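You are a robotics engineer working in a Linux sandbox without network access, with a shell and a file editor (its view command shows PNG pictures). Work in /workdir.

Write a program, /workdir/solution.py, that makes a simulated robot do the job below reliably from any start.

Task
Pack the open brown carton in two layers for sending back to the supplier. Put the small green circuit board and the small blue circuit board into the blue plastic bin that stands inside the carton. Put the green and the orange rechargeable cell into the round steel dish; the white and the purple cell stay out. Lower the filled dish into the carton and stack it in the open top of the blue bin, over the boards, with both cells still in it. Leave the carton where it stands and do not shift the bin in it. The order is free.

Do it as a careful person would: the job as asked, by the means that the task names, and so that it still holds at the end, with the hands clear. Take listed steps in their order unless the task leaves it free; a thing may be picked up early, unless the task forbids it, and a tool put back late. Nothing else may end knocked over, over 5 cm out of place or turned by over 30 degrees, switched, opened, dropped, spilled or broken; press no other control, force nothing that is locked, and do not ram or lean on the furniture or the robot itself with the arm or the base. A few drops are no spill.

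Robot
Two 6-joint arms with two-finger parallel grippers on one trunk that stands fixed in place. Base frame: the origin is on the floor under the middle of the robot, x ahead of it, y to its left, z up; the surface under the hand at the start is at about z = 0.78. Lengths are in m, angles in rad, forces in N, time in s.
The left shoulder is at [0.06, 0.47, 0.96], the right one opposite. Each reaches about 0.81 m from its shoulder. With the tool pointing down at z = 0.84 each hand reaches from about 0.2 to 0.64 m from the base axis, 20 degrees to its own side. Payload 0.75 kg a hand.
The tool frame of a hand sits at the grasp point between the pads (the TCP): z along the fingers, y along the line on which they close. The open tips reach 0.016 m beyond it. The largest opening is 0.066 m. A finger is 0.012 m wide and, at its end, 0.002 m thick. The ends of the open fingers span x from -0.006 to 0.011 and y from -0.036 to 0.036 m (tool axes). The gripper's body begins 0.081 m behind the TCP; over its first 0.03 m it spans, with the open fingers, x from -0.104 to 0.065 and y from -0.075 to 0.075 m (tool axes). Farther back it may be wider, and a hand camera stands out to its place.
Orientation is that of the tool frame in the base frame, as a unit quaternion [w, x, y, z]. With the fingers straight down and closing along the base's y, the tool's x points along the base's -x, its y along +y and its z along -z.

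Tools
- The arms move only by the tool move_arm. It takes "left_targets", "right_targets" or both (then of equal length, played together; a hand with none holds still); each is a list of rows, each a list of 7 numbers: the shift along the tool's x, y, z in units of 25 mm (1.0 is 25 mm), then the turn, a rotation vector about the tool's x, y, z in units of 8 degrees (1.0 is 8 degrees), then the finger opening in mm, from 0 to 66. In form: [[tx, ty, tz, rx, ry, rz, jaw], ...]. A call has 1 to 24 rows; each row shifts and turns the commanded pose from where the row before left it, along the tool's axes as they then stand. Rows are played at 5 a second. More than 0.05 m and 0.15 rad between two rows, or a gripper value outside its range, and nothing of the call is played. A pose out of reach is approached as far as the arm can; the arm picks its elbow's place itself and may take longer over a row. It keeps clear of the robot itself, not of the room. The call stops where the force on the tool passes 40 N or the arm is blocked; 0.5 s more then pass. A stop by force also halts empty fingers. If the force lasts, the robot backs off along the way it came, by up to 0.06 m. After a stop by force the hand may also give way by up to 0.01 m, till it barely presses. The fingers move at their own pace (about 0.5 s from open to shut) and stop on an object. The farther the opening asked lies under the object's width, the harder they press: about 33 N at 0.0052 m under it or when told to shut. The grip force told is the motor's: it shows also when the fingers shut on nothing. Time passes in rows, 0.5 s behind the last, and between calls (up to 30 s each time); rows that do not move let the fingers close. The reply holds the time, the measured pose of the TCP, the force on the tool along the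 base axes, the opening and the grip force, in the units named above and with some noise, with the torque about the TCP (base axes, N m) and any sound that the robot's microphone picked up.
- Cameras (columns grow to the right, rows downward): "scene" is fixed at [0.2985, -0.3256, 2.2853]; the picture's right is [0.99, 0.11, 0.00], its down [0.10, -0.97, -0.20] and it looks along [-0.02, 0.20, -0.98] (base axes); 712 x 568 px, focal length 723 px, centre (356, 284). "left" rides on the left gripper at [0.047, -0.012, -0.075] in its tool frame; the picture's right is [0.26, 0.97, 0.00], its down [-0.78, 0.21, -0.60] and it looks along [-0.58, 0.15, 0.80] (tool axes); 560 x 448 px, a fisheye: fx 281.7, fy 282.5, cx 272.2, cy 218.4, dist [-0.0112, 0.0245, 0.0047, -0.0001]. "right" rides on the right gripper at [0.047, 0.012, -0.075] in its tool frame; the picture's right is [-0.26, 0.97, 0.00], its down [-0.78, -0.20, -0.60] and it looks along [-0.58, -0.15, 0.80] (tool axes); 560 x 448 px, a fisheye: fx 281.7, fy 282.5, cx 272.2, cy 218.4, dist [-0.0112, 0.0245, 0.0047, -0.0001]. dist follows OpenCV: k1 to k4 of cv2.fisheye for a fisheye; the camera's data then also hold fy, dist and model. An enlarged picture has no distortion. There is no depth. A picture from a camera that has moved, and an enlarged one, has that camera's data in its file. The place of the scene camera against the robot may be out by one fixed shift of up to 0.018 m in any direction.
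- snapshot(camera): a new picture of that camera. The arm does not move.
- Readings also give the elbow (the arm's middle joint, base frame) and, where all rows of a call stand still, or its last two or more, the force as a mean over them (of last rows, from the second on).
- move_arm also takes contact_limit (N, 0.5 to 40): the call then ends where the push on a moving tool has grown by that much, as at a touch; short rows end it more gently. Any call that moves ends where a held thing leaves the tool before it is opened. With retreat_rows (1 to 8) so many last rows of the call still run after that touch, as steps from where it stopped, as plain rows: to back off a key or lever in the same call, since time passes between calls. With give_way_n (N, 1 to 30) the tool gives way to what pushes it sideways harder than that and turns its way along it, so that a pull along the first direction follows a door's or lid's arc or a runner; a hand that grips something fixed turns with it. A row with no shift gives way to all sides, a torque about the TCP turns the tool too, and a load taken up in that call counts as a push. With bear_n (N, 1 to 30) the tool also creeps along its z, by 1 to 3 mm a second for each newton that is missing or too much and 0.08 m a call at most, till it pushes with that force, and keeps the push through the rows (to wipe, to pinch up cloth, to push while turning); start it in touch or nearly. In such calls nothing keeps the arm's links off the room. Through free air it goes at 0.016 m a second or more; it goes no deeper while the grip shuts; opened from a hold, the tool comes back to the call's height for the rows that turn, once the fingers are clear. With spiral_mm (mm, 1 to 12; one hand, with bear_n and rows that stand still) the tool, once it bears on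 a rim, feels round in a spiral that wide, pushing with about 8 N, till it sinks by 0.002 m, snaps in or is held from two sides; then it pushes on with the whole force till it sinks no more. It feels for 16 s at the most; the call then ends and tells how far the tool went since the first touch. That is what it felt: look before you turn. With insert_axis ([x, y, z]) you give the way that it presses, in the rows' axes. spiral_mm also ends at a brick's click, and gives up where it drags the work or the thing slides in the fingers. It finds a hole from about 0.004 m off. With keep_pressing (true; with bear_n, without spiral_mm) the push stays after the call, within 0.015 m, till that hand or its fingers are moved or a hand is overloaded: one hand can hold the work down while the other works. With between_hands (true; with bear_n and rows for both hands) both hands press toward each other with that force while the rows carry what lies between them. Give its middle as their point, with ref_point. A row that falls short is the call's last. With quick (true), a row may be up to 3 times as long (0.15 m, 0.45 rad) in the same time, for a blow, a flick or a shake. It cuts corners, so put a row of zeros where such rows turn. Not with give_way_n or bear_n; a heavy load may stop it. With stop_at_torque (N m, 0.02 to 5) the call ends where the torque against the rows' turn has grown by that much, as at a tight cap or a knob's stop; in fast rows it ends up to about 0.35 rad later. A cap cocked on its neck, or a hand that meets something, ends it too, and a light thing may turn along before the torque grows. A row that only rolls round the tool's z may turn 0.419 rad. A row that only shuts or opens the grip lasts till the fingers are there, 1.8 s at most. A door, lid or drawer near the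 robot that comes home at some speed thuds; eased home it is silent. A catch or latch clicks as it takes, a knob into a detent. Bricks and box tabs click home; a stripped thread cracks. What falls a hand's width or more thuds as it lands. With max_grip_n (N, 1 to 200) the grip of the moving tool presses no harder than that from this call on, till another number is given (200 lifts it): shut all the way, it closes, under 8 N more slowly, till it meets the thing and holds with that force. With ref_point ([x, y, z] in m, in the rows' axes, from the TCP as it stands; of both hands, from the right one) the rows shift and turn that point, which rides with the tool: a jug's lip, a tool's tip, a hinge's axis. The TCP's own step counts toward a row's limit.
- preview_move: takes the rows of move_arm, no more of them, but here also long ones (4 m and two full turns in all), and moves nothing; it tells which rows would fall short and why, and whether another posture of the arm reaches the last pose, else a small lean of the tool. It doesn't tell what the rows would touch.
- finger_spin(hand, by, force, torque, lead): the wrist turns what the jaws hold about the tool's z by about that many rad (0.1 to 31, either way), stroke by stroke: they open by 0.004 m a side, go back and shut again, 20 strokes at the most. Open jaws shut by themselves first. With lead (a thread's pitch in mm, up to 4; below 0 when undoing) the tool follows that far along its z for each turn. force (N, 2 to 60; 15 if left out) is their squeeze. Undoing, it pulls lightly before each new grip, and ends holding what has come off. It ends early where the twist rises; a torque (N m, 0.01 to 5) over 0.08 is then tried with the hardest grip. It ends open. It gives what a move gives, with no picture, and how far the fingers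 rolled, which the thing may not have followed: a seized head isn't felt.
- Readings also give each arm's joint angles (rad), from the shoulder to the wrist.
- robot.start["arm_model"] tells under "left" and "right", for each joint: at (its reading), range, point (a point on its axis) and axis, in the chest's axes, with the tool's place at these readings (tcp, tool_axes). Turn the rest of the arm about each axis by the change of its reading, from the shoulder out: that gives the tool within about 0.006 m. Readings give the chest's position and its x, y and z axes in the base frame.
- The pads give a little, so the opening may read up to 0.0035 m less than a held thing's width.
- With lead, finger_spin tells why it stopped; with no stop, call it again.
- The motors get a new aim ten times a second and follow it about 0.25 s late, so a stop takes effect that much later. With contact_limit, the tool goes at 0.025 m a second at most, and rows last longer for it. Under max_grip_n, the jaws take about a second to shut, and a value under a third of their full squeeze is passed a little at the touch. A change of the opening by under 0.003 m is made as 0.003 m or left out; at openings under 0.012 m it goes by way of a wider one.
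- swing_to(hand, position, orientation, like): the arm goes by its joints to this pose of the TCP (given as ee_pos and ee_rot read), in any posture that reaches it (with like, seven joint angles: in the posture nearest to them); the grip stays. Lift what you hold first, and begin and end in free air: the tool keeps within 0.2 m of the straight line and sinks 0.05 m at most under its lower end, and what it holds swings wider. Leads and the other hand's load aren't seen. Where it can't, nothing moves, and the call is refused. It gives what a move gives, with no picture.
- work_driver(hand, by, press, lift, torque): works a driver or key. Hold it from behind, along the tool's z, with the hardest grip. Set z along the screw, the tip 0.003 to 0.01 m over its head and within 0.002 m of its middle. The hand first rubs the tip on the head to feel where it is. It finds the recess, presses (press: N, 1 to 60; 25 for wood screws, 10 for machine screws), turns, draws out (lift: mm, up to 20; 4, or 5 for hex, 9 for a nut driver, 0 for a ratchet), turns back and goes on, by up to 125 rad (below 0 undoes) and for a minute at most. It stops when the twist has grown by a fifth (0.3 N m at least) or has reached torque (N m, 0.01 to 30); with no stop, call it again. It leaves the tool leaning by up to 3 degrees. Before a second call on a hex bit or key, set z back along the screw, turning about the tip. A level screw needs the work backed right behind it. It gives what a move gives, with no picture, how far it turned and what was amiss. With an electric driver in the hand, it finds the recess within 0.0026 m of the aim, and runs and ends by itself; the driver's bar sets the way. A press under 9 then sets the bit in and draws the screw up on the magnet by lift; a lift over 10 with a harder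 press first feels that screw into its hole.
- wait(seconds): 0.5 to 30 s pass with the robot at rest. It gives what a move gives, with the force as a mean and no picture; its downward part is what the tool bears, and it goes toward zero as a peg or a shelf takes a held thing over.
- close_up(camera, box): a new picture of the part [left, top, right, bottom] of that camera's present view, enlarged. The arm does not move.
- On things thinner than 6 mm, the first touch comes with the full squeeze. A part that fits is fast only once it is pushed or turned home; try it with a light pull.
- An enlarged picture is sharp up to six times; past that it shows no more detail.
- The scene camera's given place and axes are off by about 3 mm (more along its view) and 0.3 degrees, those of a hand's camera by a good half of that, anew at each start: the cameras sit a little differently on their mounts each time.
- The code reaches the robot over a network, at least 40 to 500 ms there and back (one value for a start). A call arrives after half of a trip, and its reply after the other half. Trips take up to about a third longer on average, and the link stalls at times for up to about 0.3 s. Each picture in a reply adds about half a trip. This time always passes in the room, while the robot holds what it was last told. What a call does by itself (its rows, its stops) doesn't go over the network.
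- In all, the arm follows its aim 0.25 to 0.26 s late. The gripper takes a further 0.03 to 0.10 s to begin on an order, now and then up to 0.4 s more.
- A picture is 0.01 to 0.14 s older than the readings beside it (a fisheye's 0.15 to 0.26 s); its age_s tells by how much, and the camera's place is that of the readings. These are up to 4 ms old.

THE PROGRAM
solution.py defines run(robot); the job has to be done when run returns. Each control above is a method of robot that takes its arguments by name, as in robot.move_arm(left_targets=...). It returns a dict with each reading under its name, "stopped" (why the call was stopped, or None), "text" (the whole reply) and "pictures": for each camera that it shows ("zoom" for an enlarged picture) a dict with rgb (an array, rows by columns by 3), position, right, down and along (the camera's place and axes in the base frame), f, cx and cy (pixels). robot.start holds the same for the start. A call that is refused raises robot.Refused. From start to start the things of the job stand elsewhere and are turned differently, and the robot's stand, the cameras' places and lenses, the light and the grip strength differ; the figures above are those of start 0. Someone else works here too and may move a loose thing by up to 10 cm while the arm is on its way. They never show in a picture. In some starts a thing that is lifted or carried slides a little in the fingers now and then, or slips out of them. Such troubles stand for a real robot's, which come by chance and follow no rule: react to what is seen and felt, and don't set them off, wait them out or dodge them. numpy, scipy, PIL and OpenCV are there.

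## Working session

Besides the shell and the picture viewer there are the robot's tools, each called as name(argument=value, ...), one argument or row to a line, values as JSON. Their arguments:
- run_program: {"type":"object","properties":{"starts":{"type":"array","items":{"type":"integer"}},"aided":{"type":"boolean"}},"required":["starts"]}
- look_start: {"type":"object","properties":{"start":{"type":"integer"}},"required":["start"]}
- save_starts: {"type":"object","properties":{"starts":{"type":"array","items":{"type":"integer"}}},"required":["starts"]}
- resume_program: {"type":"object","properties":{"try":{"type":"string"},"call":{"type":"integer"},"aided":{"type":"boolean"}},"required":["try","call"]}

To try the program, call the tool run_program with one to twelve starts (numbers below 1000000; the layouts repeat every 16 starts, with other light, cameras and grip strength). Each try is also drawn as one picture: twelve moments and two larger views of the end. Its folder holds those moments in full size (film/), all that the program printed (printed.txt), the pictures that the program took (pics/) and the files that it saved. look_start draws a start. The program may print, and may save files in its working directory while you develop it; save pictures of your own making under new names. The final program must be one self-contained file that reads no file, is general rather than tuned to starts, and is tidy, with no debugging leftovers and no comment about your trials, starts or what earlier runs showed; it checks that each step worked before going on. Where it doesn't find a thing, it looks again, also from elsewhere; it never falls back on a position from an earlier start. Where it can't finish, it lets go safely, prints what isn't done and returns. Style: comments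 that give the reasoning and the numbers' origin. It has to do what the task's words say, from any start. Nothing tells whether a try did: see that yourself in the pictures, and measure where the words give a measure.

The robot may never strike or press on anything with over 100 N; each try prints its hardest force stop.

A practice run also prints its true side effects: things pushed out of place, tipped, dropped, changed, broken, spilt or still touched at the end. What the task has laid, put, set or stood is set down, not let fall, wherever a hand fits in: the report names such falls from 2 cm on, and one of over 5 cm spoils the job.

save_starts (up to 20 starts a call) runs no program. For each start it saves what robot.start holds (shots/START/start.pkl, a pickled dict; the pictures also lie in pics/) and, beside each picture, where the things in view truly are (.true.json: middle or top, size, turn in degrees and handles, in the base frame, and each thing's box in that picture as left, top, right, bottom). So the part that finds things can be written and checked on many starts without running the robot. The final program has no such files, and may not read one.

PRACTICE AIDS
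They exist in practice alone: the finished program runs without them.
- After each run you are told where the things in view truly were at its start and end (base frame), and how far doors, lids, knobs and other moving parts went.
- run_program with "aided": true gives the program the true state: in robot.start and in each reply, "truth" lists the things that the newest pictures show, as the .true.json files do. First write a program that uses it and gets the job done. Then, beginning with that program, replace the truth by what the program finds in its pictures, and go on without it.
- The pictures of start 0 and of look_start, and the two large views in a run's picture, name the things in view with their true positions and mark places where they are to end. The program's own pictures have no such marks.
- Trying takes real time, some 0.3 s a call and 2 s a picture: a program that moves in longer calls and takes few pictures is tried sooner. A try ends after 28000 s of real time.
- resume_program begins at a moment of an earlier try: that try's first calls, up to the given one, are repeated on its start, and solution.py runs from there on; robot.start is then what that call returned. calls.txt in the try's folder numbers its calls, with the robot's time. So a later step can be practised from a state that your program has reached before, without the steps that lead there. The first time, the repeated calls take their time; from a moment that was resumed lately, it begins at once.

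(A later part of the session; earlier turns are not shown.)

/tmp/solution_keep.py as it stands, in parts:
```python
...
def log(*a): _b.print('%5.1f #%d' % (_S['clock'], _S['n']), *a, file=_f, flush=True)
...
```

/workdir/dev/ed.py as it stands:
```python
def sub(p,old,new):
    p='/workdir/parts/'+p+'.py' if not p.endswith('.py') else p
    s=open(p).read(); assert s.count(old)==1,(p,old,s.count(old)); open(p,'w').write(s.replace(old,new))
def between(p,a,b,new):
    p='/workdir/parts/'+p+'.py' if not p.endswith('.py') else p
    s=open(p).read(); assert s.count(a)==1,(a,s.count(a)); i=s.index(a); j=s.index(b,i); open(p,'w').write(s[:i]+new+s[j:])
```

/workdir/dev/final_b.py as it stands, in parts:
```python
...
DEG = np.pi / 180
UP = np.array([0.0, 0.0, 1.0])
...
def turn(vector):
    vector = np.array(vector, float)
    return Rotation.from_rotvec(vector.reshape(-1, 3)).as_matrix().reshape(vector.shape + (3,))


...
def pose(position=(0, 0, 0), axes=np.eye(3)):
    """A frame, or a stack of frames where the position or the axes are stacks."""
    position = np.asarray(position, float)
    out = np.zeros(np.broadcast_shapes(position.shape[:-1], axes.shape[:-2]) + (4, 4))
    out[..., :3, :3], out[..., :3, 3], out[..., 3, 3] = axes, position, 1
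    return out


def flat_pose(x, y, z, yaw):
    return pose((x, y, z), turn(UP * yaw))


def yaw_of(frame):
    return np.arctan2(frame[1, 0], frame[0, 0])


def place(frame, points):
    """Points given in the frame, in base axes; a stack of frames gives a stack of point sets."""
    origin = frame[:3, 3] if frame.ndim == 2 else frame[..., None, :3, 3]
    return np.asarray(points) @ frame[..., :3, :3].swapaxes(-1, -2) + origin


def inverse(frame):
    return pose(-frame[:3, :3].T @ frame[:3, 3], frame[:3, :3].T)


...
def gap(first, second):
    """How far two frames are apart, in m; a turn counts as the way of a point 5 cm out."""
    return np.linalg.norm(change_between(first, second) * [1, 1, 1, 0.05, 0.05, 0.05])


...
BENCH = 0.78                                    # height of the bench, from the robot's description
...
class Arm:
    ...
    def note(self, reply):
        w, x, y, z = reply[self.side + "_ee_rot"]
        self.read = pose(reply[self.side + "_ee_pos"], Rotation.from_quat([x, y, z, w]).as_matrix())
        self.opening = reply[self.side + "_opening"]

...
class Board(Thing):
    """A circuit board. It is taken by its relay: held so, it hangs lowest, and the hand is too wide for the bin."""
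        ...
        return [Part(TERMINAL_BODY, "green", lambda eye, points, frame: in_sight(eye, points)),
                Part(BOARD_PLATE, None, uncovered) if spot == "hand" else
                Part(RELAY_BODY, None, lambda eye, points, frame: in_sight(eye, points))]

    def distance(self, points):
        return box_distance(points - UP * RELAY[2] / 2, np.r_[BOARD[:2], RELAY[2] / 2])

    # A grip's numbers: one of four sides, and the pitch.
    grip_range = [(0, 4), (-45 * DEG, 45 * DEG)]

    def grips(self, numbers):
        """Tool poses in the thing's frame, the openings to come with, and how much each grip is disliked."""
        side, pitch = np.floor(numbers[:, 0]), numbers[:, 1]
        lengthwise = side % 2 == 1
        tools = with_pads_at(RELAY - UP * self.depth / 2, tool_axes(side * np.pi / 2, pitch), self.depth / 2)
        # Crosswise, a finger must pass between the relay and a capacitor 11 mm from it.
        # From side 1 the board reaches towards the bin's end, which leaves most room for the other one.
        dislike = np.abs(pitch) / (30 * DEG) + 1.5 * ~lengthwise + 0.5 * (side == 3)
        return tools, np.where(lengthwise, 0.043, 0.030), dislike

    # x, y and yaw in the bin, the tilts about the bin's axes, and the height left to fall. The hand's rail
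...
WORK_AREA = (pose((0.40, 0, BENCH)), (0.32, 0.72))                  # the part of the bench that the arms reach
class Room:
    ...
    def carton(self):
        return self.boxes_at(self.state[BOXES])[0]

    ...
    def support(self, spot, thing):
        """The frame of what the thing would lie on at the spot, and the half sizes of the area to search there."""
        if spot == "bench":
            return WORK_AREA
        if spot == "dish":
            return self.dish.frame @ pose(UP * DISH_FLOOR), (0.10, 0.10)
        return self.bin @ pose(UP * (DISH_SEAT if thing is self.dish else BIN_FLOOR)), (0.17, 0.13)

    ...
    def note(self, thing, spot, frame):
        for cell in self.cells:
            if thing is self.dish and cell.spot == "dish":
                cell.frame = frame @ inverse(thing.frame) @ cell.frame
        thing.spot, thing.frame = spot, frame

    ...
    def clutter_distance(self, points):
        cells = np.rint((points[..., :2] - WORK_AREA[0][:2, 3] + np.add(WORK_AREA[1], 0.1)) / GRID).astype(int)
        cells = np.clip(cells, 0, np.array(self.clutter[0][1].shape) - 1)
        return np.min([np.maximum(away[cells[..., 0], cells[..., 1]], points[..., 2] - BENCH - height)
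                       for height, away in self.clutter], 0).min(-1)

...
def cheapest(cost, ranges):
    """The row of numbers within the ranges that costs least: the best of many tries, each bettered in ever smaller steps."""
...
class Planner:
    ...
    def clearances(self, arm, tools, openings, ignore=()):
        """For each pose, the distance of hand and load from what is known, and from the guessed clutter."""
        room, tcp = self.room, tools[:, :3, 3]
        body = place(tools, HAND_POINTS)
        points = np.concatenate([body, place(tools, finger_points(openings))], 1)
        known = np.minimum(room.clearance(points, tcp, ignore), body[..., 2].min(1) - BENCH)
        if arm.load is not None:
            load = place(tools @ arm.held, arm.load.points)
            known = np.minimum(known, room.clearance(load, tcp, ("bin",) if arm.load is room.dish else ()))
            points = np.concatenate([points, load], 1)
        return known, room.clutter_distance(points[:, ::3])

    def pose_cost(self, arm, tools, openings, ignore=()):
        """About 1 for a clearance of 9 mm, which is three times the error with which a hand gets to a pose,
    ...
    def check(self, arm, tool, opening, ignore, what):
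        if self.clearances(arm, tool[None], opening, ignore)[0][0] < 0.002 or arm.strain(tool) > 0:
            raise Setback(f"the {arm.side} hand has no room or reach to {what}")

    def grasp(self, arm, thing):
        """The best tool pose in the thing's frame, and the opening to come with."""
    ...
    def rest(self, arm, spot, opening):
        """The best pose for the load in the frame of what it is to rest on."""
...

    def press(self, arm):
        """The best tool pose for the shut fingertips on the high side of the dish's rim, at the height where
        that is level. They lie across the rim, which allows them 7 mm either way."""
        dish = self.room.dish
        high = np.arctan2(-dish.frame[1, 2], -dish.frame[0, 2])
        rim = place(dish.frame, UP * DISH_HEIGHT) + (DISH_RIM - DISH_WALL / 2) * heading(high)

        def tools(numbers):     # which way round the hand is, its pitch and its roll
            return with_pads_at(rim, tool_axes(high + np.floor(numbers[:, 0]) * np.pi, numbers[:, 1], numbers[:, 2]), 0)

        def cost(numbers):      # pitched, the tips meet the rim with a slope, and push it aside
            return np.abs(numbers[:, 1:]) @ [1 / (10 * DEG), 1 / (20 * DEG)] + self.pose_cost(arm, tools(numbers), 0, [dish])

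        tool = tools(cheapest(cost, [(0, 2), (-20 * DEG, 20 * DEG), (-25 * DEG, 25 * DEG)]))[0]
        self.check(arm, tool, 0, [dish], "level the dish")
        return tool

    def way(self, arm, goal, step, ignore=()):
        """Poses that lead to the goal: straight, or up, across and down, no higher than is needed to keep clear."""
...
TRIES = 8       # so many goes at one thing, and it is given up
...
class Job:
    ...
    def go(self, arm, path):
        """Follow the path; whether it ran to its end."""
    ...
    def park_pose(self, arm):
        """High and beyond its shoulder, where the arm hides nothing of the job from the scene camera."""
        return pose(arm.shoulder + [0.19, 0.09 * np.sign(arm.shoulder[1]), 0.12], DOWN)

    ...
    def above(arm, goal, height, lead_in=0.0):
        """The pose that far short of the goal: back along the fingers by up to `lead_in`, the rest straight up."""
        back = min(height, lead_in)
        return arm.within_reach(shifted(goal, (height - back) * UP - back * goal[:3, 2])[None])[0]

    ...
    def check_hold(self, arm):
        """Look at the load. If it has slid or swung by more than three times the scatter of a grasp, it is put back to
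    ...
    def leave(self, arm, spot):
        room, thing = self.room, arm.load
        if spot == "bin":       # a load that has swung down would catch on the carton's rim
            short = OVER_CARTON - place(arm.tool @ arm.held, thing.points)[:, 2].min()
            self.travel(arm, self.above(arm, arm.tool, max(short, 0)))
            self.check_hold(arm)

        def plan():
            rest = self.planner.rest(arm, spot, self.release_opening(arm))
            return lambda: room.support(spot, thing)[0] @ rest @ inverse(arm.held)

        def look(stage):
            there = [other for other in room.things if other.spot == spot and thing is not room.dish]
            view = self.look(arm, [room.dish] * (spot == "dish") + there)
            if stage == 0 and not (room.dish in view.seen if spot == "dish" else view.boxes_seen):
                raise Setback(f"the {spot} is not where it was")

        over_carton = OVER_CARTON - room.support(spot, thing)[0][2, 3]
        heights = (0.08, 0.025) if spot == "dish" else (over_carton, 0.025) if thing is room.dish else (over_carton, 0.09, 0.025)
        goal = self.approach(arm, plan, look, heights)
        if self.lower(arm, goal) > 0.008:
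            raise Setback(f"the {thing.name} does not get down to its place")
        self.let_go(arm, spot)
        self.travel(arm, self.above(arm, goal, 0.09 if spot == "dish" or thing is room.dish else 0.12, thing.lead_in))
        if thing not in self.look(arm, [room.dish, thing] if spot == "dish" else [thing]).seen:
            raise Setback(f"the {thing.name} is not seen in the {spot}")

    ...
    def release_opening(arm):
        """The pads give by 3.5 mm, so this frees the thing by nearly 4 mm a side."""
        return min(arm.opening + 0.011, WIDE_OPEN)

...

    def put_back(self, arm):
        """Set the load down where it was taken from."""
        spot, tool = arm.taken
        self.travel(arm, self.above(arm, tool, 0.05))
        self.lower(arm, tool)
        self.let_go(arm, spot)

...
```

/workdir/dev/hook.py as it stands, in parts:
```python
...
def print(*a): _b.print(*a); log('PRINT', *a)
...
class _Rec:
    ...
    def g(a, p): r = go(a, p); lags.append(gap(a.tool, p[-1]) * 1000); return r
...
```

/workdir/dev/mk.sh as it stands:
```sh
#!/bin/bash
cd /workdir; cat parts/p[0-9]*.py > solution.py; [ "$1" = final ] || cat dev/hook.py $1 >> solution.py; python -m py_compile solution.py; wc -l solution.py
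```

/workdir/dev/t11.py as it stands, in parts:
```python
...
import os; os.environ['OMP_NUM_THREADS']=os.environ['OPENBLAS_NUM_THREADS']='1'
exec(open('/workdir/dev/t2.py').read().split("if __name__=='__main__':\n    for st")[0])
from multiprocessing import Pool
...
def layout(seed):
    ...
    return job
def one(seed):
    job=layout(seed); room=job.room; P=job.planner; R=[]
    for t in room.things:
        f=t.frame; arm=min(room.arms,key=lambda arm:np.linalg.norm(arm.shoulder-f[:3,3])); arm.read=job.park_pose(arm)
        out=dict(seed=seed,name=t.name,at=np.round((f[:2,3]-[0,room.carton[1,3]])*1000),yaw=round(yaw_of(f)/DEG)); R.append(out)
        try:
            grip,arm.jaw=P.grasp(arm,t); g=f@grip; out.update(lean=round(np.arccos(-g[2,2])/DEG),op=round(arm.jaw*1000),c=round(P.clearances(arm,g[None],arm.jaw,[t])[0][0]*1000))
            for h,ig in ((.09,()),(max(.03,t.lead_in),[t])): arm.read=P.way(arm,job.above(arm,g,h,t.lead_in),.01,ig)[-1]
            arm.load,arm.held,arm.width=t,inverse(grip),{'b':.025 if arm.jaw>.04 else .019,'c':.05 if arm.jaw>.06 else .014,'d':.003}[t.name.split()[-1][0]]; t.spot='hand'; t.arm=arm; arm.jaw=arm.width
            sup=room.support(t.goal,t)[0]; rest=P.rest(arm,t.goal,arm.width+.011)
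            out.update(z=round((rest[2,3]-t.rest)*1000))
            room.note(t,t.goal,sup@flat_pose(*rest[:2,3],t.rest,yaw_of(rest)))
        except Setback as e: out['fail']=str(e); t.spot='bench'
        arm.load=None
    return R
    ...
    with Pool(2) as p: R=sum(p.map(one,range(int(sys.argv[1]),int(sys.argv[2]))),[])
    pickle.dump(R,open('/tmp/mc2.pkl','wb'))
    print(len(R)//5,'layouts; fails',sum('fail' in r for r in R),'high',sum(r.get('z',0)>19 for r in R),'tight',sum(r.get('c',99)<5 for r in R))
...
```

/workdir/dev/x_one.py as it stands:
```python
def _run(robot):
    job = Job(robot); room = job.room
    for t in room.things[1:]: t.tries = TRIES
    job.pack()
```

```bash
cd /workdir && cp -r parts parts_042 && python - <<'E'
exec(open('dev/ed.py').read())
sub('p5','''    grip_range = [(0, 4), (-45 * DEG, 45 * DEG)]

    def grips(self, numbers):
        """Tool poses''','''    grip_range = [(0, 4), (-45 * DEG, 45 * DEG)]
    handiest = np.array([[1.0, 0.0]])

    def grips(self, numbers):
        """Tool poses''')
sub('p6','''        if arm.load is not None:
            load = place''','''        if arm.load not in (None, *ignore):
            load = place''')
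sub('p6','''    def press(self, arm):''','''    def awkward(self, arm, opening):
        """Whether the board is held askew, and so that it can't be set down in the bin, or only with its middle
        higher than the 11 to 17 mm at which the handiest grip lets go."""
        if gap(arm.grip, arm.load.grips(Board.handiest)[0][0]) < 0.005:
            return False
        try:
            return self.rest(arm, "bin", opening)[2, 3] > 0.018
        except Setback:
            return True

    def aside(self, arm, opening):
        """The best tool pose for laying the board on bare bench nearby, so that its handiest grip has room there."""
        board, start = arm.load, arm.tool @ arm.held
        grips, openings, _ = board.grips(Board.handiest)

        def frames(numbers):    # x, y and how far it is turned
            return pose(numbers * [1, 1, 0] + UP * BENCH, turn((yaw_of(start) + numbers[:, 2:]) * UP))

        def cost(numbers):
            lying = frames(numbers)
            return (np.linalg.norm((numbers - [*start[:2, 3], 0]) / [0.2, 0.2, 2 * np.pi], axis=1)
                    + np.maximum(0.03 - self.room.clutter_distance(place(lying, board.points)), 0) / 0.002
                    + self.pose_cost(arm, lying @ inverse(arm.held), opening)
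                    + self.pose_cost(arm, lying @ grips[0], openings[0], [board]))

        around = np.array([WORK_AREA[0][0, 3], start[1, 3], 0])     # well back from the bench's edge
        tool = frames(cheapest(cost, around[:, None] + np.outer([0.1, 0.12, np.pi], [-1, 1])))[0] @ inverse(arm.held)
        self.check(arm, tool, opening, (), f"lay the {board.name} aside")
        return tool

    def press(self, arm):''')
sub('p7','''    def put_back(self, arm):
        """Set the load down where it was taken from."""
        spot, tool = arm.taken
''','''    def put_back(self, arm, elsewhere=None):
        """Set the load down where it was taken from, or at another spot and pose of the tool."""
        spot, tool = elsewhere or arm.taken
''')
sub('p7','''            self.check_hold(arm)
        self.leave(arm, thing.goal)
''','''            self.check_hold(arm)
            # Beside the carton or the stand a board can only be taken askew. It is then laid aside and taken anew.
            opening = self.release_opening(arm)
            if thing in room.boards and thing.tries <= TRIES // 2 and self.planner.awkward(arm, opening):
                return self.put_back(arm, ("bench", self.planner.aside(arm, opening)))
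        self.leave(arm, thing.goal)
''')
E
dev/mk.sh final; cat dev/t1.py | head -40
cat > dev/t12.py <<'E'
# the layouts that were high or failed, with laying aside
exec(open('/workdir/dev/t11.py').read().split("def one(seed)")[0])
def one(seed):
    job=layout(seed); room=job.room; P=job.planner; R=[]
    room.clutter=[(0.01,np.ones((5,5)))]
    for t in room.boards:
      for k in range(4):
        f=t.frame; arm=room.arms[0]; arm.read=job.park_pose(arm)
        out=dict(seed=seed,name=t.name,at=np.round((f[:2,3]-[0,room.carton[1,3]])*1000),yaw=round(yaw_of(f)/DEG)); R.append(out)
        try:
            grip,arm.jaw=P.grasp(arm,t); arm.grip=grip; g=f@grip; out.update(lean=round(np.arccos(-g[2,2])/DEG),op=round(arm.jaw*1000),c=round(P.clearances(arm,g[None],arm.jaw,[t])[0][0]*1000))
            for h,ig in ((.09,()),(max(.03,t.lead_in),[t])): arm.read=P.way(arm,job.above(arm,g,h,t.lead_in),.01,ig)[-1]
            arm.load,arm.held,arm.width=t,inverse(grip),.025 if arm.jaw>.04 else .019; t.spot='hand'; t.arm=arm; arm.jaw=arm.width
            if P.awkward(arm,arm.width+.011):
                t0=time.process_time(); g=P.aside(arm,arm.width+.011); out['aside']='%.1fs'%(time.process_time()-t0)
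                arm.read=P.way(arm,job.above(arm,g,.05),.01)[-1]; room.note(t,'bench',g@arm.held); arm.load=None; continue
            sup=room.support(t.goal,t)[0]; rest=P.rest(arm,t.goal,arm.width+.011)
            out.update(z=round((rest[2,3]-t.rest)*1000))
            room.note(t,t.goal,sup@flat_pose(*rest[:2,3],t.rest,yaw_of(rest)))
        except Setback as e: out['fail']=str(e); t.spot='bench'
        arm.load=None; break
    return R
if __name__=='__main__':
    seeds=sorted({r['seed'] for r in pickle.load(open('/tmp/mc2.pkl','rb')) if 'board' in r['name'] and ('fail' in r or r['z']>18)})
    with Pool(2) as p:
        for R in p.map(one,seeds):
            print(' || '.join(' '.join(map(str,r.values())) for r in R).replace(' board',''))
E
time python dev/t12.py
```

```text
1665 solution.py
exec(open('/workdir/dev/lib.py').read())
class Fake:
    Refused=RuntimeError
    def __init__(s,start): s.start=start; s.pic=start['pictures']
    def snapshot(s,camera): return {'pictures':{camera:s.pic[camera]}}
    def close_up(s,camera,box):
        p=dict(s.pic[camera]); k=712/(box[2]-box[0]); M=np.array([[k,0,-box[0]*k],[0,k,-box[1]*k]])
        p['rgb']=cv2.warpAffine(p['rgb'],M,(712,568),flags=cv2.INTER_CUBIC); p['f']*=k; p['cx']=(p['cx']-box[0])*k; p['cy']=(p['cy']-box[1])*k
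        return {'pictures':{'zoom':p}}
def err(a,b,n):
    e=change_between(b,a); y=e[5]/DEG
    if 'cell' in n: y=(y+90)%180-90
    return '%s(%.0f %.0f %.0f)'%(''.join(w[0] for w in n.split()),e[0]*1000,e[1]*1000,0 if n=='dish' else y)
if __name__=='__main__':
  for st in (2,5,13):
    log=pickle.load(open(f'/workdir/runs/007_start{st}/log.pkl','rb')); S=log[0][1]; T=true_frames(S['truth']); R=Fake(S); room=Room(R)
    sc=[r for t,r in log if t=='show'][0]; true_frames(sc['truth'],T); R.pic=sc['pictures']
    t0=time.time(); whole=room.scene_view(); ok=room.find_boxes(whole); print(st,ok,err(room.carton,T['carton'],'carton'),err(room.bin,T['bin'],'bin'),time.time()-t0)
    for th in room.things[::-1]:
        t0=time.time(); c=room.candidates(whole,th,'bench'); ok=False
        for f in c:
            ok=room.locate(room.scene_view(whole,f[:3,3],0.11),th,'bench',f[:3,3],False)
            if ok: break
        print('  ',th.name,[err(f,T[th.name],th.name) for f in c],ok and err(th.frame,T[th.name],th.name),'%.1fs'%(time.time()-t0))
    for tag,r in log:
        if 'left_ee_pos' in r: last=r
        true_frames(r['truth'],T)
        if not tag.startswith('pic'): continue
        arm=room.arms[tag[4:]=='right']; arm.note(last); R.pic=r['pictures']; t0=time.time()
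        v=room.hand_view(arm); out=[room.see_boxes(v) and err(room.carton,T['carton'],'carton')]
        for th in (room.boards if arm.side=='left' else [room.dish]+room.cells):
            out.append(room.locate(v,th,'bench',th.frame[:3,3]) and err(th.frame,T[th.name],th.name))
        if st==2 or '-v' in sys.argv: print('    ',arm.side[0],arm.tool[:3,3]*100,*out,arm.errors[:6]/DEG,arm.mount is not None,'%.1fs'%(time.time()-t0))
0 green [239. 325.] 149 17 30 60 0.4s || 0 green [300. 395.] -146 0 43 50 12 || 0 blue [371. 309.] 16 0 43 96 14
9 green [410. 306.] 150 0 43 66 13 || 9 blue [236. 328.] 174 15 30 89 0.3s || 9 blue [300. 329.] -160 0 43 85 16
11 green [241. 198.] 154 8 30 15 0.4s || 11 green [300. 318.] 16 0 43 58 12 || 11 blue [375. 240.] 4 0 43 85 17
21 green [255. 290.] 173 3 30 56 4 || 21 blue [330. 191.] 165 0 43 16 0.4s || 21 blue [329. 211.] 119 0 43 44 14
28 green [242. 180.] -61 39 43 14 0.5s || 28 green [300. 239.] -95 0 43 35 13 || 28 blue [432. 351.] 12 0 43 96 12
31 green [341. 299.] -166 0 43 35 13 || 31 blue [247. 204.] 172 9 30 12 0.5s || 31 blue [300. 252.] -121 0 43 39 14
40 green [248. 301.] 152 37 43 43 10 || 40 blue [342. 234.] 37 0 43 40 0.4s || 40 blue [342. 240.] 24 0 43 89 13
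48 green [391. 294.] 131 0 43 77 12 || 48 blue [282. 190.] -149 30 30 14 0.4s || 48 blue [300. 233.] -117 0 43 27 14
52 green [236. 275.] 169 16 30 63 0.4s || 52 green [300. 304.] -168 0 43 61 13 || 52 blue [325. 173.] -92 20 30 15 0.4s || 52 blue [327. 234.] -117 0 43 27 16
65 green [286. 349.] 34 0 43 96 12 || 65 blue [298. 178.] -128 23 30 15 0.4s || 65 blue [300. 232.] -117 0 43 26 17
68 green [376. 355.] 69 0 43 69 16 || 68 blue [264. 270.] 40 0 43 81 0.3s || 68 blue [300. 273.] 33 0 43 96 12
70 green [452. 311.] -15 0 43 96 12 || 70 blue [273. 179.] -95 17 30 15 0.4s || 70 blue [300. 236.] -117 0 43 30 17
72 green [261. 306.] -68 0 43 51 12 || 72 blue [364. 180.] -75 16 30 15 0.5s || 72 blue [364. 237.] -117 0 43 30 17
74 green [386. 277.] 9 0 43 84 15 || 74 blue [236. 312.] 169 16 30 85 0.3s || 74 blue [300. 316.] -168 0 43 74 12
79 green [243. 187.] -135 18 30 15 0.5s || 79 green [444. 220.] -135 0 43 21 13 || 79 blue [375. 267.] 43 0 43 96 16
82 green [456. 248.] 158 0 43 18 12 || 82 blue [285. 228.] 163 8 43 15 0.4s || 82 blue [303. 264.] -134 0 43 34 17
92 green [244. 199.] -108 7 30 15 0.4s || 92 green [300. 283.] -134 0 43 26 13 || 92 blue [389. 232.] -170 11 43 15 15
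96 green [345. 271.] 67 0 43 42 14 || 96 blue [256. 353.] 147 20 43 70 0.3s || 96 blue [300. 340.] 167 0 43 96 12
114 green [393. 286.] 52 0 43 82 15 || 114 blue [260. 200.] -176 0 43 22 0.4s || 114 blue [300. 223.] 126 0 43 47 15
121 green [366. 283.] 106 0 43 41 13 || 121 blue [242. 318.] 62 7 43 94 0.3s || 121 blue [300. 320.] 42 0 43 96 16
135 green [457. 212.] -114 17 43 13 0.4s || 135 green [470. 237.] -117 0 43 28 13 || 135 blue [367. 276.] -121 0 43 62 17
137 green [376. 259.] -9 0 43 94 13 || 137 blue [237. 356.] -155 41 43 24 0.3s || 137 blue [300. 351.] -111 0 43 96 16
165 green [447. 333.] -137 0 43 96 13 || 165 blue [260. 357.] 179 9 30 93 0.3s || 165 blue [300. 354.] -159 0 43 96 16
169 green [394. 208.] -106 2 30 15 0.4s || 169 green [398. 237.] -122 0 43 31 13 || 169 blue [258. 343.] -67 0 43 96 16
175 green [245. 191.] -67 31 43 14 0.4s || 175 green [300. 257.] -117 0 43 51 13 || 175 blue [416. 213.] -90 0 43 9 16
176 green [431. 326.] -50 0 43 42 15 || 176 blue [419. 205.] -103 4 30 15 0.4s || 176 blue [422. 235.] -127 0 43 31 12
189 green [421. 197.] -170 2 43 15 16 || 189 blue [278. 181.] -91 15 30 15 0.4s || 189 blue [300. 237.] -117 0 43 31 15
201 green [368. 300.] 7 0 43 75 13 || 201 blue [292. 187.] -104 15 30 15 0.4s || 201 blue [300. 234.] -117 0 43 28 15
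204 green [248. 222.] 170 8 30 30 0.4s || 204 green [300. 282.] -125 0 43 33 13 || 204 blue [407. 251.] -161 5 43 15 13
211 green [380. 232.] 178 9 43 15 7 || 211 blue [265. 316.] 164 25 43 63 0.3s || 211 blue [300. 309.] 173 0 43 73 13
212 green [412. 203.] -130 4 30 15 0.4s || 212 green [419. 219.] -127 0 43 15 13 || 212 blue [403. 326.] 179 0 43 87 16
218 green [378. 200.] -87 2 30 15 0.4s || 218 green [400. 235.] -117 0 43 28 13 || 218 blue [282. 193.] 82 5 43 36 16
252 green [364. 255.] 21 0 43 68 12 || 252 blue [249. 350.] 160 12 30 91 0.3s || 252 blue [300. 346.] -165 0 43 96 16
real	0m53.212s
user	1m35.458s
sys	0m3.826s
```

```bash
cd /workdir && dev/mk.sh dev/x_one.py
```

```text
1737 solution.py
```

resume_program(
  try="042_start310",
  call=29,
)

```text
start 310: the program ran to its end; ended at 258 s after 127 calls; force stops 0; side effects: none; picture: runs/048_start310/film.png
truly, at the start (base frame, m): green relay board middle [0.263, 0.269, 0.791], turned -144.0 degrees; repair bin middle [0.34, -0.001, 0.846], turned -86.0 degrees; burnt blue relay board middle [0.407, 0.25, 0.791], turned -7.0 degrees; green rechargeable cell middle [0.435, -0.282, 0.787], turned 140.0 degrees; screw dish top [0.279, -0.241, 0.794], turned -175.0 degrees; orange rechargeable cell middle [0.397, -0.21, 0.787], turned 170.0 degrees; steel parts dish middle [0.279, -0.241, 0.801], turned -175.0 degrees; open carton middle [0.34, 0.0, 0.87], turned -3.0 degrees; large blue capacitor middle [0.53, 0.17, 0.822], turned -90.0 degrees; power transistor middle [0.507, 0.02, 0.782], turned -90.0 degrees; yellow capacitor discharger middle [0.541, 0.085, 0.788], turned -90.0 degrees; power transistor middle [0.537, 0.02, 0.782], turned -90.0 degrees;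 fresh carbon filter cassette middle [0.55, -0.07, 0.787], turned -90.0 degrees; power transistor middle [0.567, 0.02, 0.782], turned -90.0 degrees; white rechargeable cell middle [0.58, -0.29, 0.787], turned -90.0 degrees; purple rechargeable cell middle [0.58, -0.33, 0.787], turned -90.0 degrees
truly, at the end (base frame, m): green relay board middle [0.295, -0.016, 0.799], turned -86.0 degrees; repair bin middle [0.34, -0.001, 0.846], turned -86.0 degrees; burnt blue relay board middle [0.407, 0.25, 0.791], turned -7.0 degrees; green rechargeable cell middle [0.435, -0.282, 0.787], turned 140.0 degrees; screw dish top [0.279, -0.241, 0.794], turned -175.0 degrees; orange rechargeable cell middle [0.397, -0.21, 0.787], turned 170.0 degrees; steel parts dish middle [0.279, -0.241, 0.801], turned -175.0 degrees; red probe lead middle [0.337, 0.684, 0.787]; black probe lead middle [0.36, 0.711, 0.79]; flux brush middle [0.495, -0.453, 0.784], turned -90.0 degrees; soldering iron stand middle [0.575, 0.49, 0.808], turned -90.0 degrees; red test probe middle [0.569, 0.695, 0.785], turned -90.0 degrees
truly, parts that move: test fan rotor turns from 0 (shut) to 360 (open) degrees: 0 at the start, 0 to 0 on the way, 0 at the end; multimeter light button slides from 0 (shut) to 2 (open) mm: -0 at the start, -0 to -0 on the way, -0 at the end
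Setback: the green board slipped out of the fingers
Setback: the green board slipped out of the fingers
Not done: the blue board is not in its place in the bin.
Not done: the green cell is not in its place in the dish.
Not done: the orange cell is not in its place in the dish.
Not done: the dish is not in its place in the bin.
```

```bash
cd /workdir && grep -v -E "locate (dish|green cell|orange cell|blue board)|boxes" runs/048_start310/log.txt | cut -c1-210
```

```text
 53.1 #8   locate green board bench True ['112:1.00'] [248.2 190.2 780. ] yaw -124 tilt 0.0 
 66.9 #11 look left [ 223.9  185.5 1034.4] yaw 120 tilt 1.6 open 66.0 off [0. 0. 0. 0. 0. 0.] False
 69.3 #13 look left [ 372.2  192.3 1036.5] yaw 79 tilt 13.8 open 66.0 off [-0.9  0.2  0.1  1.3 -0.4 -0.3] [-0.8 -0.4  1.7]
 72.7 #15 look left [ 171.1   63.7 1038.1] yaw 159 tilt 9.2 open 66.0 off [-0.8  0.   0.1  1.6 -0.2 -0.3] []
 77.3 #21   locate green board bench True ['112:1.00'] [253.  199.3 780. ] yaw -124 tilt 0.0 
 77.3 #22 plan take the green board [254.7 181.3 802.8] yaw -124 tilt 29.1 open 30 clear [33.1 10. ] strain -0.38
 89.8 #24 look left [252.3 186.  887.2] yaw -124 tilt 27.9 open 30.0 off [-0.7 -0.   0.1  1.6 -0.  -0.2] []
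 89.8 #24   locate green board bench True ['39:0.36', '37:0.97'] [253.1 199.7 780. ] yaw -124 tilt 0.0 
 95.4 #27 creep [1.5 1.8 1.2]
 95.4 #28 look left [254.1 180.8 832.2] yaw -124 tilt 29.1 open 30.0 off [-0.9 -0.1  0.2  1.7  0.  -0.4] []
 95.4 #28   locate green board bench True ['47:0.89'] [253.2 200.  780. ] yaw -124 tilt 0.0 
 97.6 #29 creep [0.6]
 98.9 #30 creep [1.]
 98.9 #30 lowered [ 0.5  0.9 -0.2] [2.0, -1.5, 6.4]
100.6 #31 jaw 0 0.018
103.0 #32 STOPPED stopped in row 7 (left hand): the held thing left the tool; the commanded pose is now the measured one
103.0 #32 PRINT Setback: the green board slipped out of the fingers
104.6 #33 jaw 0.011 0.0111
108.8 #39   locate green board bench True ['112:1.00'] [251.8 198.8 780. ] yaw -123 tilt 0.0 
108.8 #40 plan take the green board [254.1 181.2 802.4] yaw -123 tilt 31.8 open 30 clear [27.5 10. ] strain -0.38
121.6 #42 look left [251.6 187.  884.6] yaw -123 tilt 30.6 open 30.0 off [-0.9 -0.1  0.2  1.7 -0.  -0.4] []
121.6 #42   locate green board bench True ['43:0.35', '37:0.89'] [252. 199. 780.] yaw -123 tilt 0.0 
127.3 #45 creep [0.7 0.9 0.8]
127.3 #46 look left [255.1 181.3 832.2] yaw -123 tilt 31.8 open 30.0 off [-0.9 -0.2  0.3  1.7  0.  -0.4] []
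127.3 #46   locate green board bench True ['51:0.92'] [251.9 199.4 780. ] yaw -123 tilt 0.0 
130.5 #48 creep [0.6 1.4]
131.8 #49 creep [1.7]
131.8 #49 lowered [-1.4  0.5  0.7] [0.1, -0.5, 5.3]
133.5 #50 jaw 0 0.018
136.0 #51 STOPPED stopped in row 8 (left hand): the held thing left the tool; the commanded pose is now the measured one
136.0 #51 PRINT Setback: the green board slipped out of the fingers
137.7 #52 jaw 0.011 0.0111
142.1 #58   locate green board bench True ['112:1.00'] [252.5 202.1 780. ] yaw -121 tilt 0.0 
142.1 #59 plan take the green board [255.3 184.3 802.7] yaw -121 tilt 29.6 open 30 clear [33.8 10. ] strain -0.35
154.5 #61 look left [255.2 185.6 887.8] yaw -121 tilt 28.6 open 30.0 off [-0.9 -0.2  0.3  1.7  0.  -0.4] []
154.5 #61   locate green board bench True ['32:0.97'] [253.  202.2 780. ] yaw -121 tilt 0.0 
160.1 #64 creep [1.5 1.6 0.7]
160.1 #65 look left [256.4 183.7 832.6] yaw -121 tilt 29.4 open 30.0 off [-0.9 -0.2  0.3  1.7  0.  -0.5] []
160.1 #65   locate green board bench True ['51:0.92'] [253.2 202.6 780. ] yaw -121 tilt 0.0 
162.3 #66 creep [0.7]
163.8 #67 creep [1.]
163.8 #67 lowered [ 0.5 -0.4  0.7] [4.0, -0.9, 6.0]
165.4 #68 jaw 0 0.018
167.7 #70 look left [256.5 184.5 832.9] yaw -121 tilt 29.6 open 18.0 off [-0.9 -0.2  0.3  1.7  0.  -0.4] []
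167.7 #70   load True ['46:0.89', '46:0.89', '46:0.89', '39:0.85', '40:0.57', '41:0.56', '47:0.89', '41:0.54', '46:0.89', '46:0.89', '44:0.59', '45:0.20', '45:0.56', '10:0.00', '43:0.60', '38:0.84', '43:0.60', 
167.7 #70 plan set the green board down [267.1 -27.3 838.3] yaw 168 tilt 23.2 open 29 clear [ 4. 43.] strain -0.36
167.7 #70 plan lay the green board aside [306.  222.  802.3] yaw -111 tilt 29.6 open 29 clear [15.6 50. ] strain -0.35
174.7 #73 creep [1.  1.5]
176.1 #74 creep [1.2]
176.1 #74 lowered [ 0.2 -0.7  0.8] [-8.4, 8.0, 8.4]
178.0 #75 jaw 0.028999999999999998 0.0291
184.4 #82   locate green board bench True ['112:1.00'] [298.7 238.9 780. ] yaw -109 tilt 0.0 
184.4 #83 plan take the green board [306.  212.8 806. ] yaw 161 tilt 0.0 open 43 clear [30.6 42.5] strain -0.40
197.2 #85 look left [306.3 215.8 890.1] yaw 161 tilt 1.4 open 42.9 off [-0.9 -0.2  0.3  1.7  0.  -0.4] []
197.2 #85   locate green board bench True ['66:1.00'] [300.1 239.7 779.9] yaw -110 tilt 0.0 
202.6 #88 creep [1.2 1.1 1.6]
202.6 #89 look left [307.3 213.2 834.1] yaw 160 tilt 0.1 open 42.9 off [-0.8 -0.2  0.3  1.7  0.1 -0.4] []
202.6 #89   locate green board bench True ['61:0.46', '67:1.00'] [299.8 239.9 780. ] yaw -109 tilt 0.0 
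204.8 #90 creep [1.1]
206.3 #91 creep [2.8]
206.3 #91 lowered [-1.8  1.2 -1.6] [-3.3, 3.4, 4.4]
208.4 #92 jaw 0 0.0249
210.6 #94 look left [307.1 213.5 835.8] yaw 161 tilt 0.5 open 24.9 off [-0.9 -0.2  0.4  1.7  0.1 -0.4] []
210.6 #94   load True ['64:0.98'] held [12.9 22.2 23.9] [302.  238.6 811.7] yaw -109 tilt 0.3 
213.8 #96 look left [ 307.9  212.2 1029.3] yaw 161 tilt 0.3 open 24.9 off [-0.9 -0.2  0.3  1.7  0.1 -0.4] []
213.8 #96   load True ['64:1.00'] held [12.9 22.1 24.3] [ 303.   237.2 1004.9] yaw -109 tilt 0.8 
213.8 #96 plan set the green board down [308.2 -32.4 830.7] yaw -176 tilt 13.4 open 36 clear [ 5.8 65.5] strain -0.44
218.5 #98 look left [ 305.1  -33.7 1040.8] yaw -177 tilt 14.2 open 24.9 off [-0.9 -0.2  0.3  1.7  0.1 -0.4] []
218.5 #98   load True ['63:0.79', '63:1.00'] held [12.7 21.3 23.2] [ 291.1  -19.5 1013.4] yaw -86 tilt 14.5 
230.0 #105 creep [1.4 0.6 2.5 3.3 4.5 2.  1.8]
230.0 #106 look left [309.1 -33.4 921.1] yaw -177 tilt 13.0 open 24.9 off [-0.8 -0.1  0.2  1.7  0.1 -0.3] []
230.0 #106   load True ['65:0.78', '65:1.00'] held [13.3 22.4 23.8] [294.5 -17.7 893.1] yaw -86 tilt 12.7 
236.6 #110 creep [1.7 1.1 1.8 1.7]
236.6 #111 look left [307.1 -33.5 856.4] yaw -177 tilt 13.5 open 24.9 off [-0.8 -0.2  0.3  1.7  0.1 -0.3] []
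236.6 #111   load True ['65:1.00'] held [13.2 22.4 23.9] [292.3 -18.1 828.3] yaw -87 tilt 13.2 
238.6 #112 creep [2.]
240.1 #113 creep [2.1]
240.1 #113 lowered [-1.8 -1.  -0.4] [3.5, -4.3, 5.1]
242.2 #114 jaw 0.0359 0.036
246.2 #117 look left [308.  -30.3 950.5] yaw -177 tilt 13.5 open 36.0 off [-0.8 -0.2  0.3  1.7  0.1 -0.3] []
246.2 #117   locate green board bin True ['52:1.00'] [291.3 -16.1 788. ] yaw -86 tilt 0.0 
252.0 #123   locate green board bin True ['113:1.00'] [290.6 -15.5 788. ] yaw -86 tilt 0.0 
252.0 #124 PRINT Not done: the blue board is not in its place in the bin.
252.0 #124 PRINT Not done: the green cell is not in its place in the dish.
252.0 #124 PRINT Not done: the orange cell is not in its place in the dish.
252.0 #124 PRINT Not done: the dish is not in its place in the bin.
```

View /workdir/runs/048_start310/film.png

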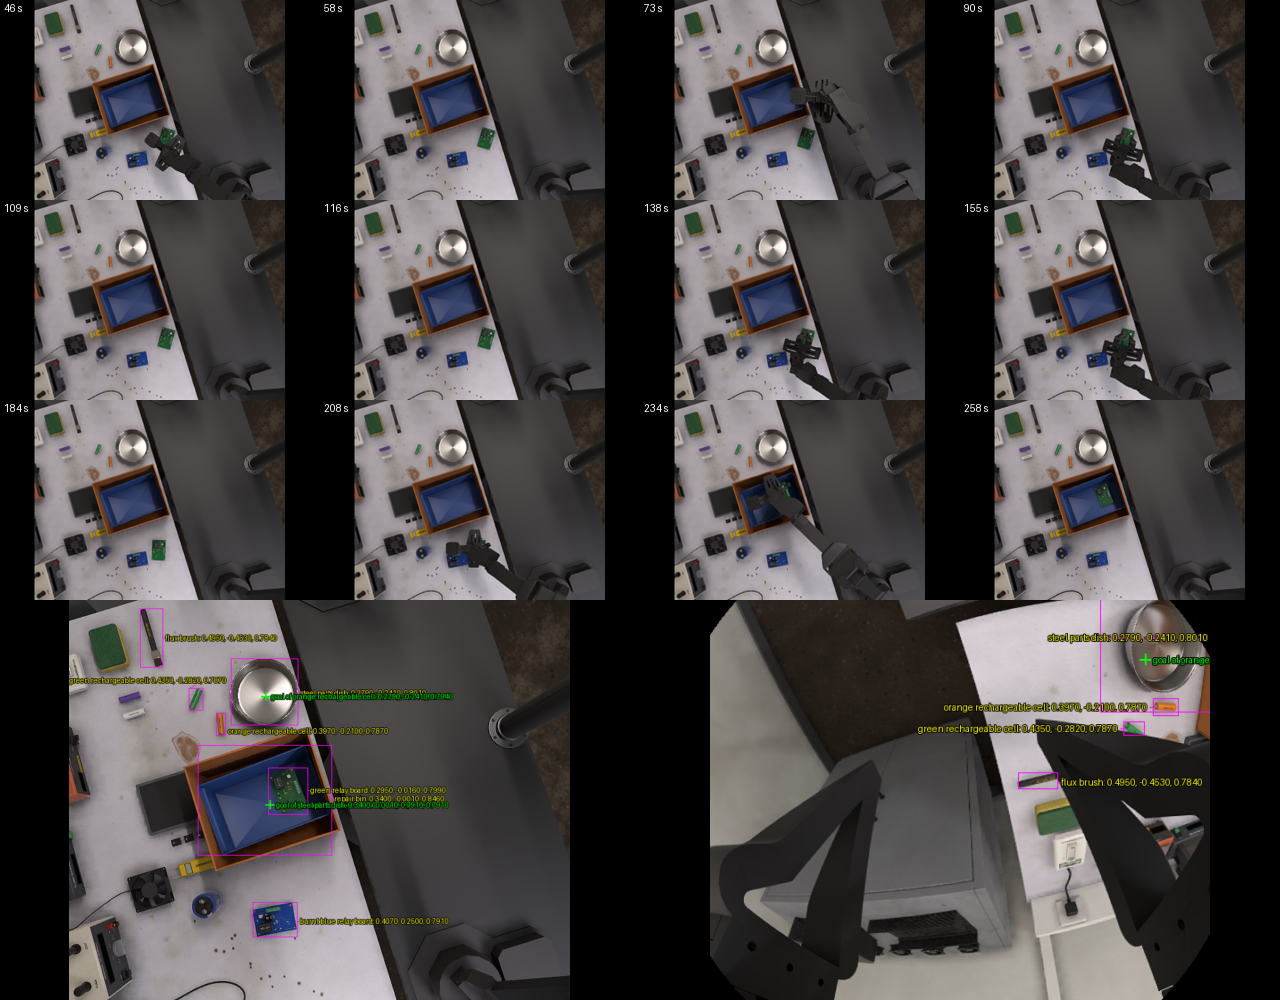

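```bash
cd /workdir && ls runs/048_start310/pics | grep left | tr '\n' ' '; cat dev/mont.py; python - <<'E'
import pickle
L=pickle.load(open('/workdir/runs/048_start310/log.pkl','rb'))
for n in (31,32,50,51,68,69,92,93):
    print(n,L[n][0],L[n][2]['text'][:900].replace('\n',' | '));print()
E
```

```text
040_left.json 040_left.png 054_left.json 054_left.png 056_left.json 056_left.png 059_left.json 059_left.png 070_left.json 070_left.png 075_left.json 075_left.png 092_left.json 092_left.png 097_left.json 097_left.png 115_left.json 115_left.png 119_left.json 119_left.png 125_left.json 125_left.png 143_left.json 143_left.png 147_left.json 147_left.png 153_left.json 153_left.png 155_left.json 155_left.png 157_left.json 157_left.png 166_left.json 166_left.png 172_left.json 172_left.png 179_left.json 179_left.png import sys,cv2,numpy as np,glob
cols=int(sys.argv[1]); w=int(sys.argv[2]); T=[]
for a in sys.argv[3:]:
    run,n=a.split(':')
    f=glob.glob(f'runs/{run}/pics/{int(n):03d}_*.png')[0]
    im=cv2.resize(cv2.imread(f),(w,int(w*.8)),interpolation=cv2.INTER_AREA); cv2.putText(im,run[-3:]+':'+n,(4,16),0,.55,(0,255,255),2); T.append(im)
T+=[0*T[0]]*(-len(T)%cols); cv2.imwrite('/tmp/m0.png',np.vstack([np.hstack(T[i:i+cols]) for i in range(0,len(T),cols)]))
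31 move_arm clock: 100.6 | left_ee_pos: [0.2612, 0.1808, 0.8039] | left_ee_rot: [-0.226, -0.468, 0.845, -0.129] | left_wrist_force: [-1.0, 0.8, 6.4] | left_mean force: [-0.17, 0.22, 7.22] | left_torque: [0.08, 0.06, -0.07] | left_opening: 0.018 | left_grasp_force: 21.3 | left_joint angles: [0.675, 0.335, 0.0, 2.203, 0.852, 0.726, 0.998] | left_elbow: [0.181, 0.373, 1.2239] | right_ee_pos: [0.2498, -0.5591, 1.0807] | right_ee_rot: [0.003, -0.001, 1.0, 0.001] | right_wrist_force: [1.8, -1.2, 0.5] | right_mean force: [2.4, -1.28, 0.29] | right_torque: [0.03, -0.01, 0.02] | right_opening: 0.066 | right_grasp_force: 0.0 | right_joint angles: [-0.442, -0.494, 0.0, 1.97, 0.003, 1.662, -0.443] | right_elbow: [-0.0208, -0.4321, 1.252] | left joints allow a turn about the tool's z of: [4.014, -1.92] | chest position: [0.0001, -0.0, 0.96] | chest axes: [[1.0, 0.0, 0.0], [0.0, 1.0, 0.0], [0.0, 0.0, 1.0]]

32 move_arm clock: 103.0 | left_ee_pos: [0.2621, 0.1803, 0.8325] | left_ee_rot: [-0.224, -0.464, 0.847, -0.131] | left_wrist_force: [2.8, -2.0, 1.7] | left_torque: [0.08, 0.27, -0.17] | left_opening: 0.0 | left_grasp_force: 16.9 | left_joint angles: [0.675, 0.253, 0.0, 2.192, 0.78, 0.785, 1.087] | left_elbow: [0.164, 0.387, 1.236] | right_ee_pos: [0.2498, -0.5591, 1.0808] | right_ee_rot: [0.003, -0.001, 1.0, 0.001] | right_wrist_force: [0.1, -0.2, 0.8] | right_torque: [0.16, 0.24, 0.05] | right_opening: 0.066 | right_grasp_force: 0.0 | right_joint angles: [-0.442, -0.494, 0.0, 1.97, 0.003, 1.662, -0.443] | right_elbow: [-0.0208, -0.4321, 1.252] | left joints allow a turn about the tool's z of: [4.014, -1.92] | chest position: [0.0001, -0.0, 0.96] | chest axes: [[1.0, 0.0, 0.0], [0.0, 1.0, 0.0], [0.0, 0.0, 1.0]] | stopped in row 7 (left hand): the held thing left the tool; the commanded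 pose is now the measured one

50 move_arm clock: 133.5 | left_ee_pos: [0.2606, 0.1797, 0.8038] | left_ee_rot: [-0.247, -0.474, 0.833, -0.141] | left_wrist_force: [3.2, -2.2, 7.9] | left_mean force: [2.62, -1.56, 7.73] | left_torque: [0.08, 0.34, -0.25] | left_opening: 0.018 | left_grasp_force: 20.8 | left_joint angles: [0.654, 0.346, 0.0, 2.213, 0.927, 0.745, 0.935] | left_elbow: [0.1848, 0.374, 1.2219] | right_ee_pos: [0.2495, -0.5589, 1.0808] | right_ee_rot: [0.002, 0.0, 1.0, 0.002] | right_wrist_force: [1.1, 0.1, -0.4] | right_mean force: [0.4, 0.04, -0.14] | right_torque: [-0.04, 0.01, 0.0] | right_opening: 0.066 | right_grasp_force: 0.0 | right_joint angles: [-0.443, -0.494, 0.0, 1.97, 0.005, 1.663, -0.443] | right_elbow: [-0.0208, -0.4321, 1.252] | left joints allow a turn about the tool's z of: [4.014, -2.094] | chest position: [0.0001, -0.0, 0.96] | chest axes: [[1.0, 0.0, 0.0001], [0.0, 1.0, 0.0], [-0.0001, 0.0, 1.0]]

51 move_arm clock: 136.0 | left_ee_pos: [0.2612, 0.1804, 0.8345] | left_ee_rot: [-0.244, -0.473, 0.835, -0.141] | left_wrist_force: [1.6, -2.5, 1.4] | left_torque: [0.06, 0.17, -0.16] | left_opening: 0.0 | left_grasp_force: 16.2 | left_joint angles: [0.654, 0.257, 0.0, 2.204, 0.845, 0.801, 1.044] | left_elbow: [0.1661, 0.389, 1.235] | right_ee_pos: [0.2495, -0.5589, 1.0808] | right_ee_rot: [0.002, 0.0, 1.0, 0.002] | right_wrist_force: [0.3, -0.9, 0.9] | right_torque: [-0.03, -0.02, 0.0] | right_opening: 0.066 | right_grasp_force: 0.0 | right_joint angles: [-0.443, -0.494, 0.0, 1.97, 0.005, 1.663, -0.443] | right_elbow: [-0.0208, -0.4321, 1.252] | left joints allow a turn about the tool's z of: [4.014, -1.92] | chest position: [0.0001, -0.0, 0.96] | chest axes: [[1.0, 0.0, 0.0], [0.0, 1.0, 0.0], [0.0, 0.0, 1.0]] | stopped in row 8 (left hand): the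 held thing left the tool; the commanded pose is now the measured one

68 move_arm clock: 165.4 | left_ee_pos: [0.2626, 0.1817, 0.804] | left_ee_rot: [-0.229, -0.487, 0.831, -0.139] | left_wrist_force: [0.0, 0.1, 6.9] | left_mean force: [0.59, -0.64, 6.41] | left_torque: [0.32, -0.18, -0.06] | left_opening: 0.018 | left_grasp_force: 20.9 | left_joint angles: [0.667, 0.328, 0.0, 2.224, 0.901, 0.707, 0.99] | left_elbow: [0.1799, 0.375, 1.2251] | right_ee_pos: [0.2494, -0.5589, 1.0808] | right_ee_rot: [0.002, 0.0, 1.0, 0.002] | right_wrist_force: [-0.4, -0.4, -0.1] | right_mean force: [0.17, -0.08, 0.04] | right_torque: [-0.04, -0.03, -0.01] | right_opening: 0.066 | right_grasp_force: 0.2 | right_joint angles: [-0.443, -0.494, 0.0, 1.97, 0.005, 1.663, -0.443] | right_elbow: [-0.0208, -0.4321, 1.252] | left joints allow a turn about the tool's z of: [4.014, -1.92] | chest position: [0.0001, -0.0, 0.96] | chest axes: [[1.0, 0.0, 0.0], [0.0, 1.0, 0.0], [0.0, 0.0, 1.0]]

69 move_arm clock: 167.7 | left_ee_pos: [0.2628, 0.1825, 0.8345] | left_ee_rot: [-0.226, -0.49, 0.83, -0.139] | left_wrist_force: [-2.1, 1.9, -9.7] | left_torque: [-0.07, -0.25, 0.19] | left_opening: 0.018 | left_grasp_force: 20.5 | left_joint angles: [0.667, 0.236, 0.0, 2.217, 0.815, 0.764, 1.107] | left_elbow: [0.161, 0.3908, 1.2382] | right_ee_pos: [0.2494, -0.5589, 1.0808] | right_ee_rot: [0.002, 0.0, 1.0, 0.002] | right_wrist_force: [-0.3, -0.1, -0.7] | right_torque: [-0.03, 0.0, 0.0] | right_opening: 0.066 | right_grasp_force: 0.0 | right_joint angles: [-0.443, -0.494, 0.0, 1.97, 0.005, 1.663, -0.443] | right_elbow: [-0.0208, -0.4321, 1.252] | left joints allow a turn about the tool's z of: [4.014, -1.92] | chest position: [0.0001, -0.0, 0.96] | chest axes: [[1.0, 0.0, 0.0], [0.0, 1.0, 0.0], [0.0, 0.0, 1.0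]]

92 move_arm clock: 208.4 | left_ee_pos: [0.3081, 0.2128, 0.8037] | left_ee_rot: [-0.013, 0.152, 0.988, -0.01] | left_wrist_force: [0.0, 0.8, 6.5] | left_mean force: [-1.51, 1.08, 5.31] | left_torque: [-0.09, 0.24, 0.02] | left_opening: 0.0249 | left_grasp_force: 20.7 | left_joint angles: [0.785, 0.337, 0.0, 2.058, 0.049, 0.757, 0.443] | left_elbow: [0.17, 0.3601, 1.2232] | right_ee_pos: [0.2494, -0.5589, 1.0808] | right_ee_rot: [0.002, 0.0, 1.0, 0.002] | right_wrist_force: [-0.4, -0.8, 0.5] | right_mean force: [0.01, -0.03, 0.07] | right_torque: [0.01, 0.0, 0.01] | right_opening: 0.066 | right_grasp_force: 0.1 | right_joint angles: [-0.443, -0.494, 0.0, 1.97, 0.005, 1.663, -0.445] | right_elbow: [-0.0208, -0.4321, 1.252] | left joints allow a turn about the tool's z of: [3.491, -2.618] | chest position: [0.0, -0.0, 0.96] | chest axes: [[1.0, 0.0, 0.0001], [0.0, 1.0, 0.0], [-0.0001, 0.0, 1.0]]

93 move_arm clock: 210.6 | left_ee_pos: [0.3096, 0.2116, 0.8354] | left_ee_rot: [-0.008, 0.152, 0.988, -0.015] | left_wrist_force: [-0.9, 1.1, -10.0] | left_torque: [-0.22, -0.19, 0.02] | left_opening: 0.0249 | left_grasp_force: 20.6 | left_joint angles: [0.784, 0.258, 0.0, 2.04, 0.045, 0.838, 0.449] | left_elbow: [0.1551, 0.3749, 1.2347] | right_ee_pos: [0.2494, -0.5589, 1.0808] | right_ee_rot: [0.002, 0.0, 1.0, 0.002] | right_wrist_force: [-0.6, 0.1, -0.1] | right_torque: [-0.03, -0.01, -0.02] | right_opening: 0.066 | right_grasp_force: 0.1 | right_joint angles: [-0.443, -0.494, 0.0, 1.97, 0.005, 1.663, -0.445] | right_elbow: [-0.0208, -0.4321, 1.252] | left joints allow a turn about the tool's z of: [3.491, -2.618] | chest position: [0.0001, -0.0, 0.96] | chest axes: [[1.0, 0.0, 0.0], [0.0, 1.0, 0.0], [0.0, 0.0, 1.0]]
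```

```bash
cd /workdir && python dev/mont.py 3 560 048_start310:059 048_start310:075 048_start310:097 048_start310:119 048_start310:125 048_start310:153
```

```text
(no output)
```

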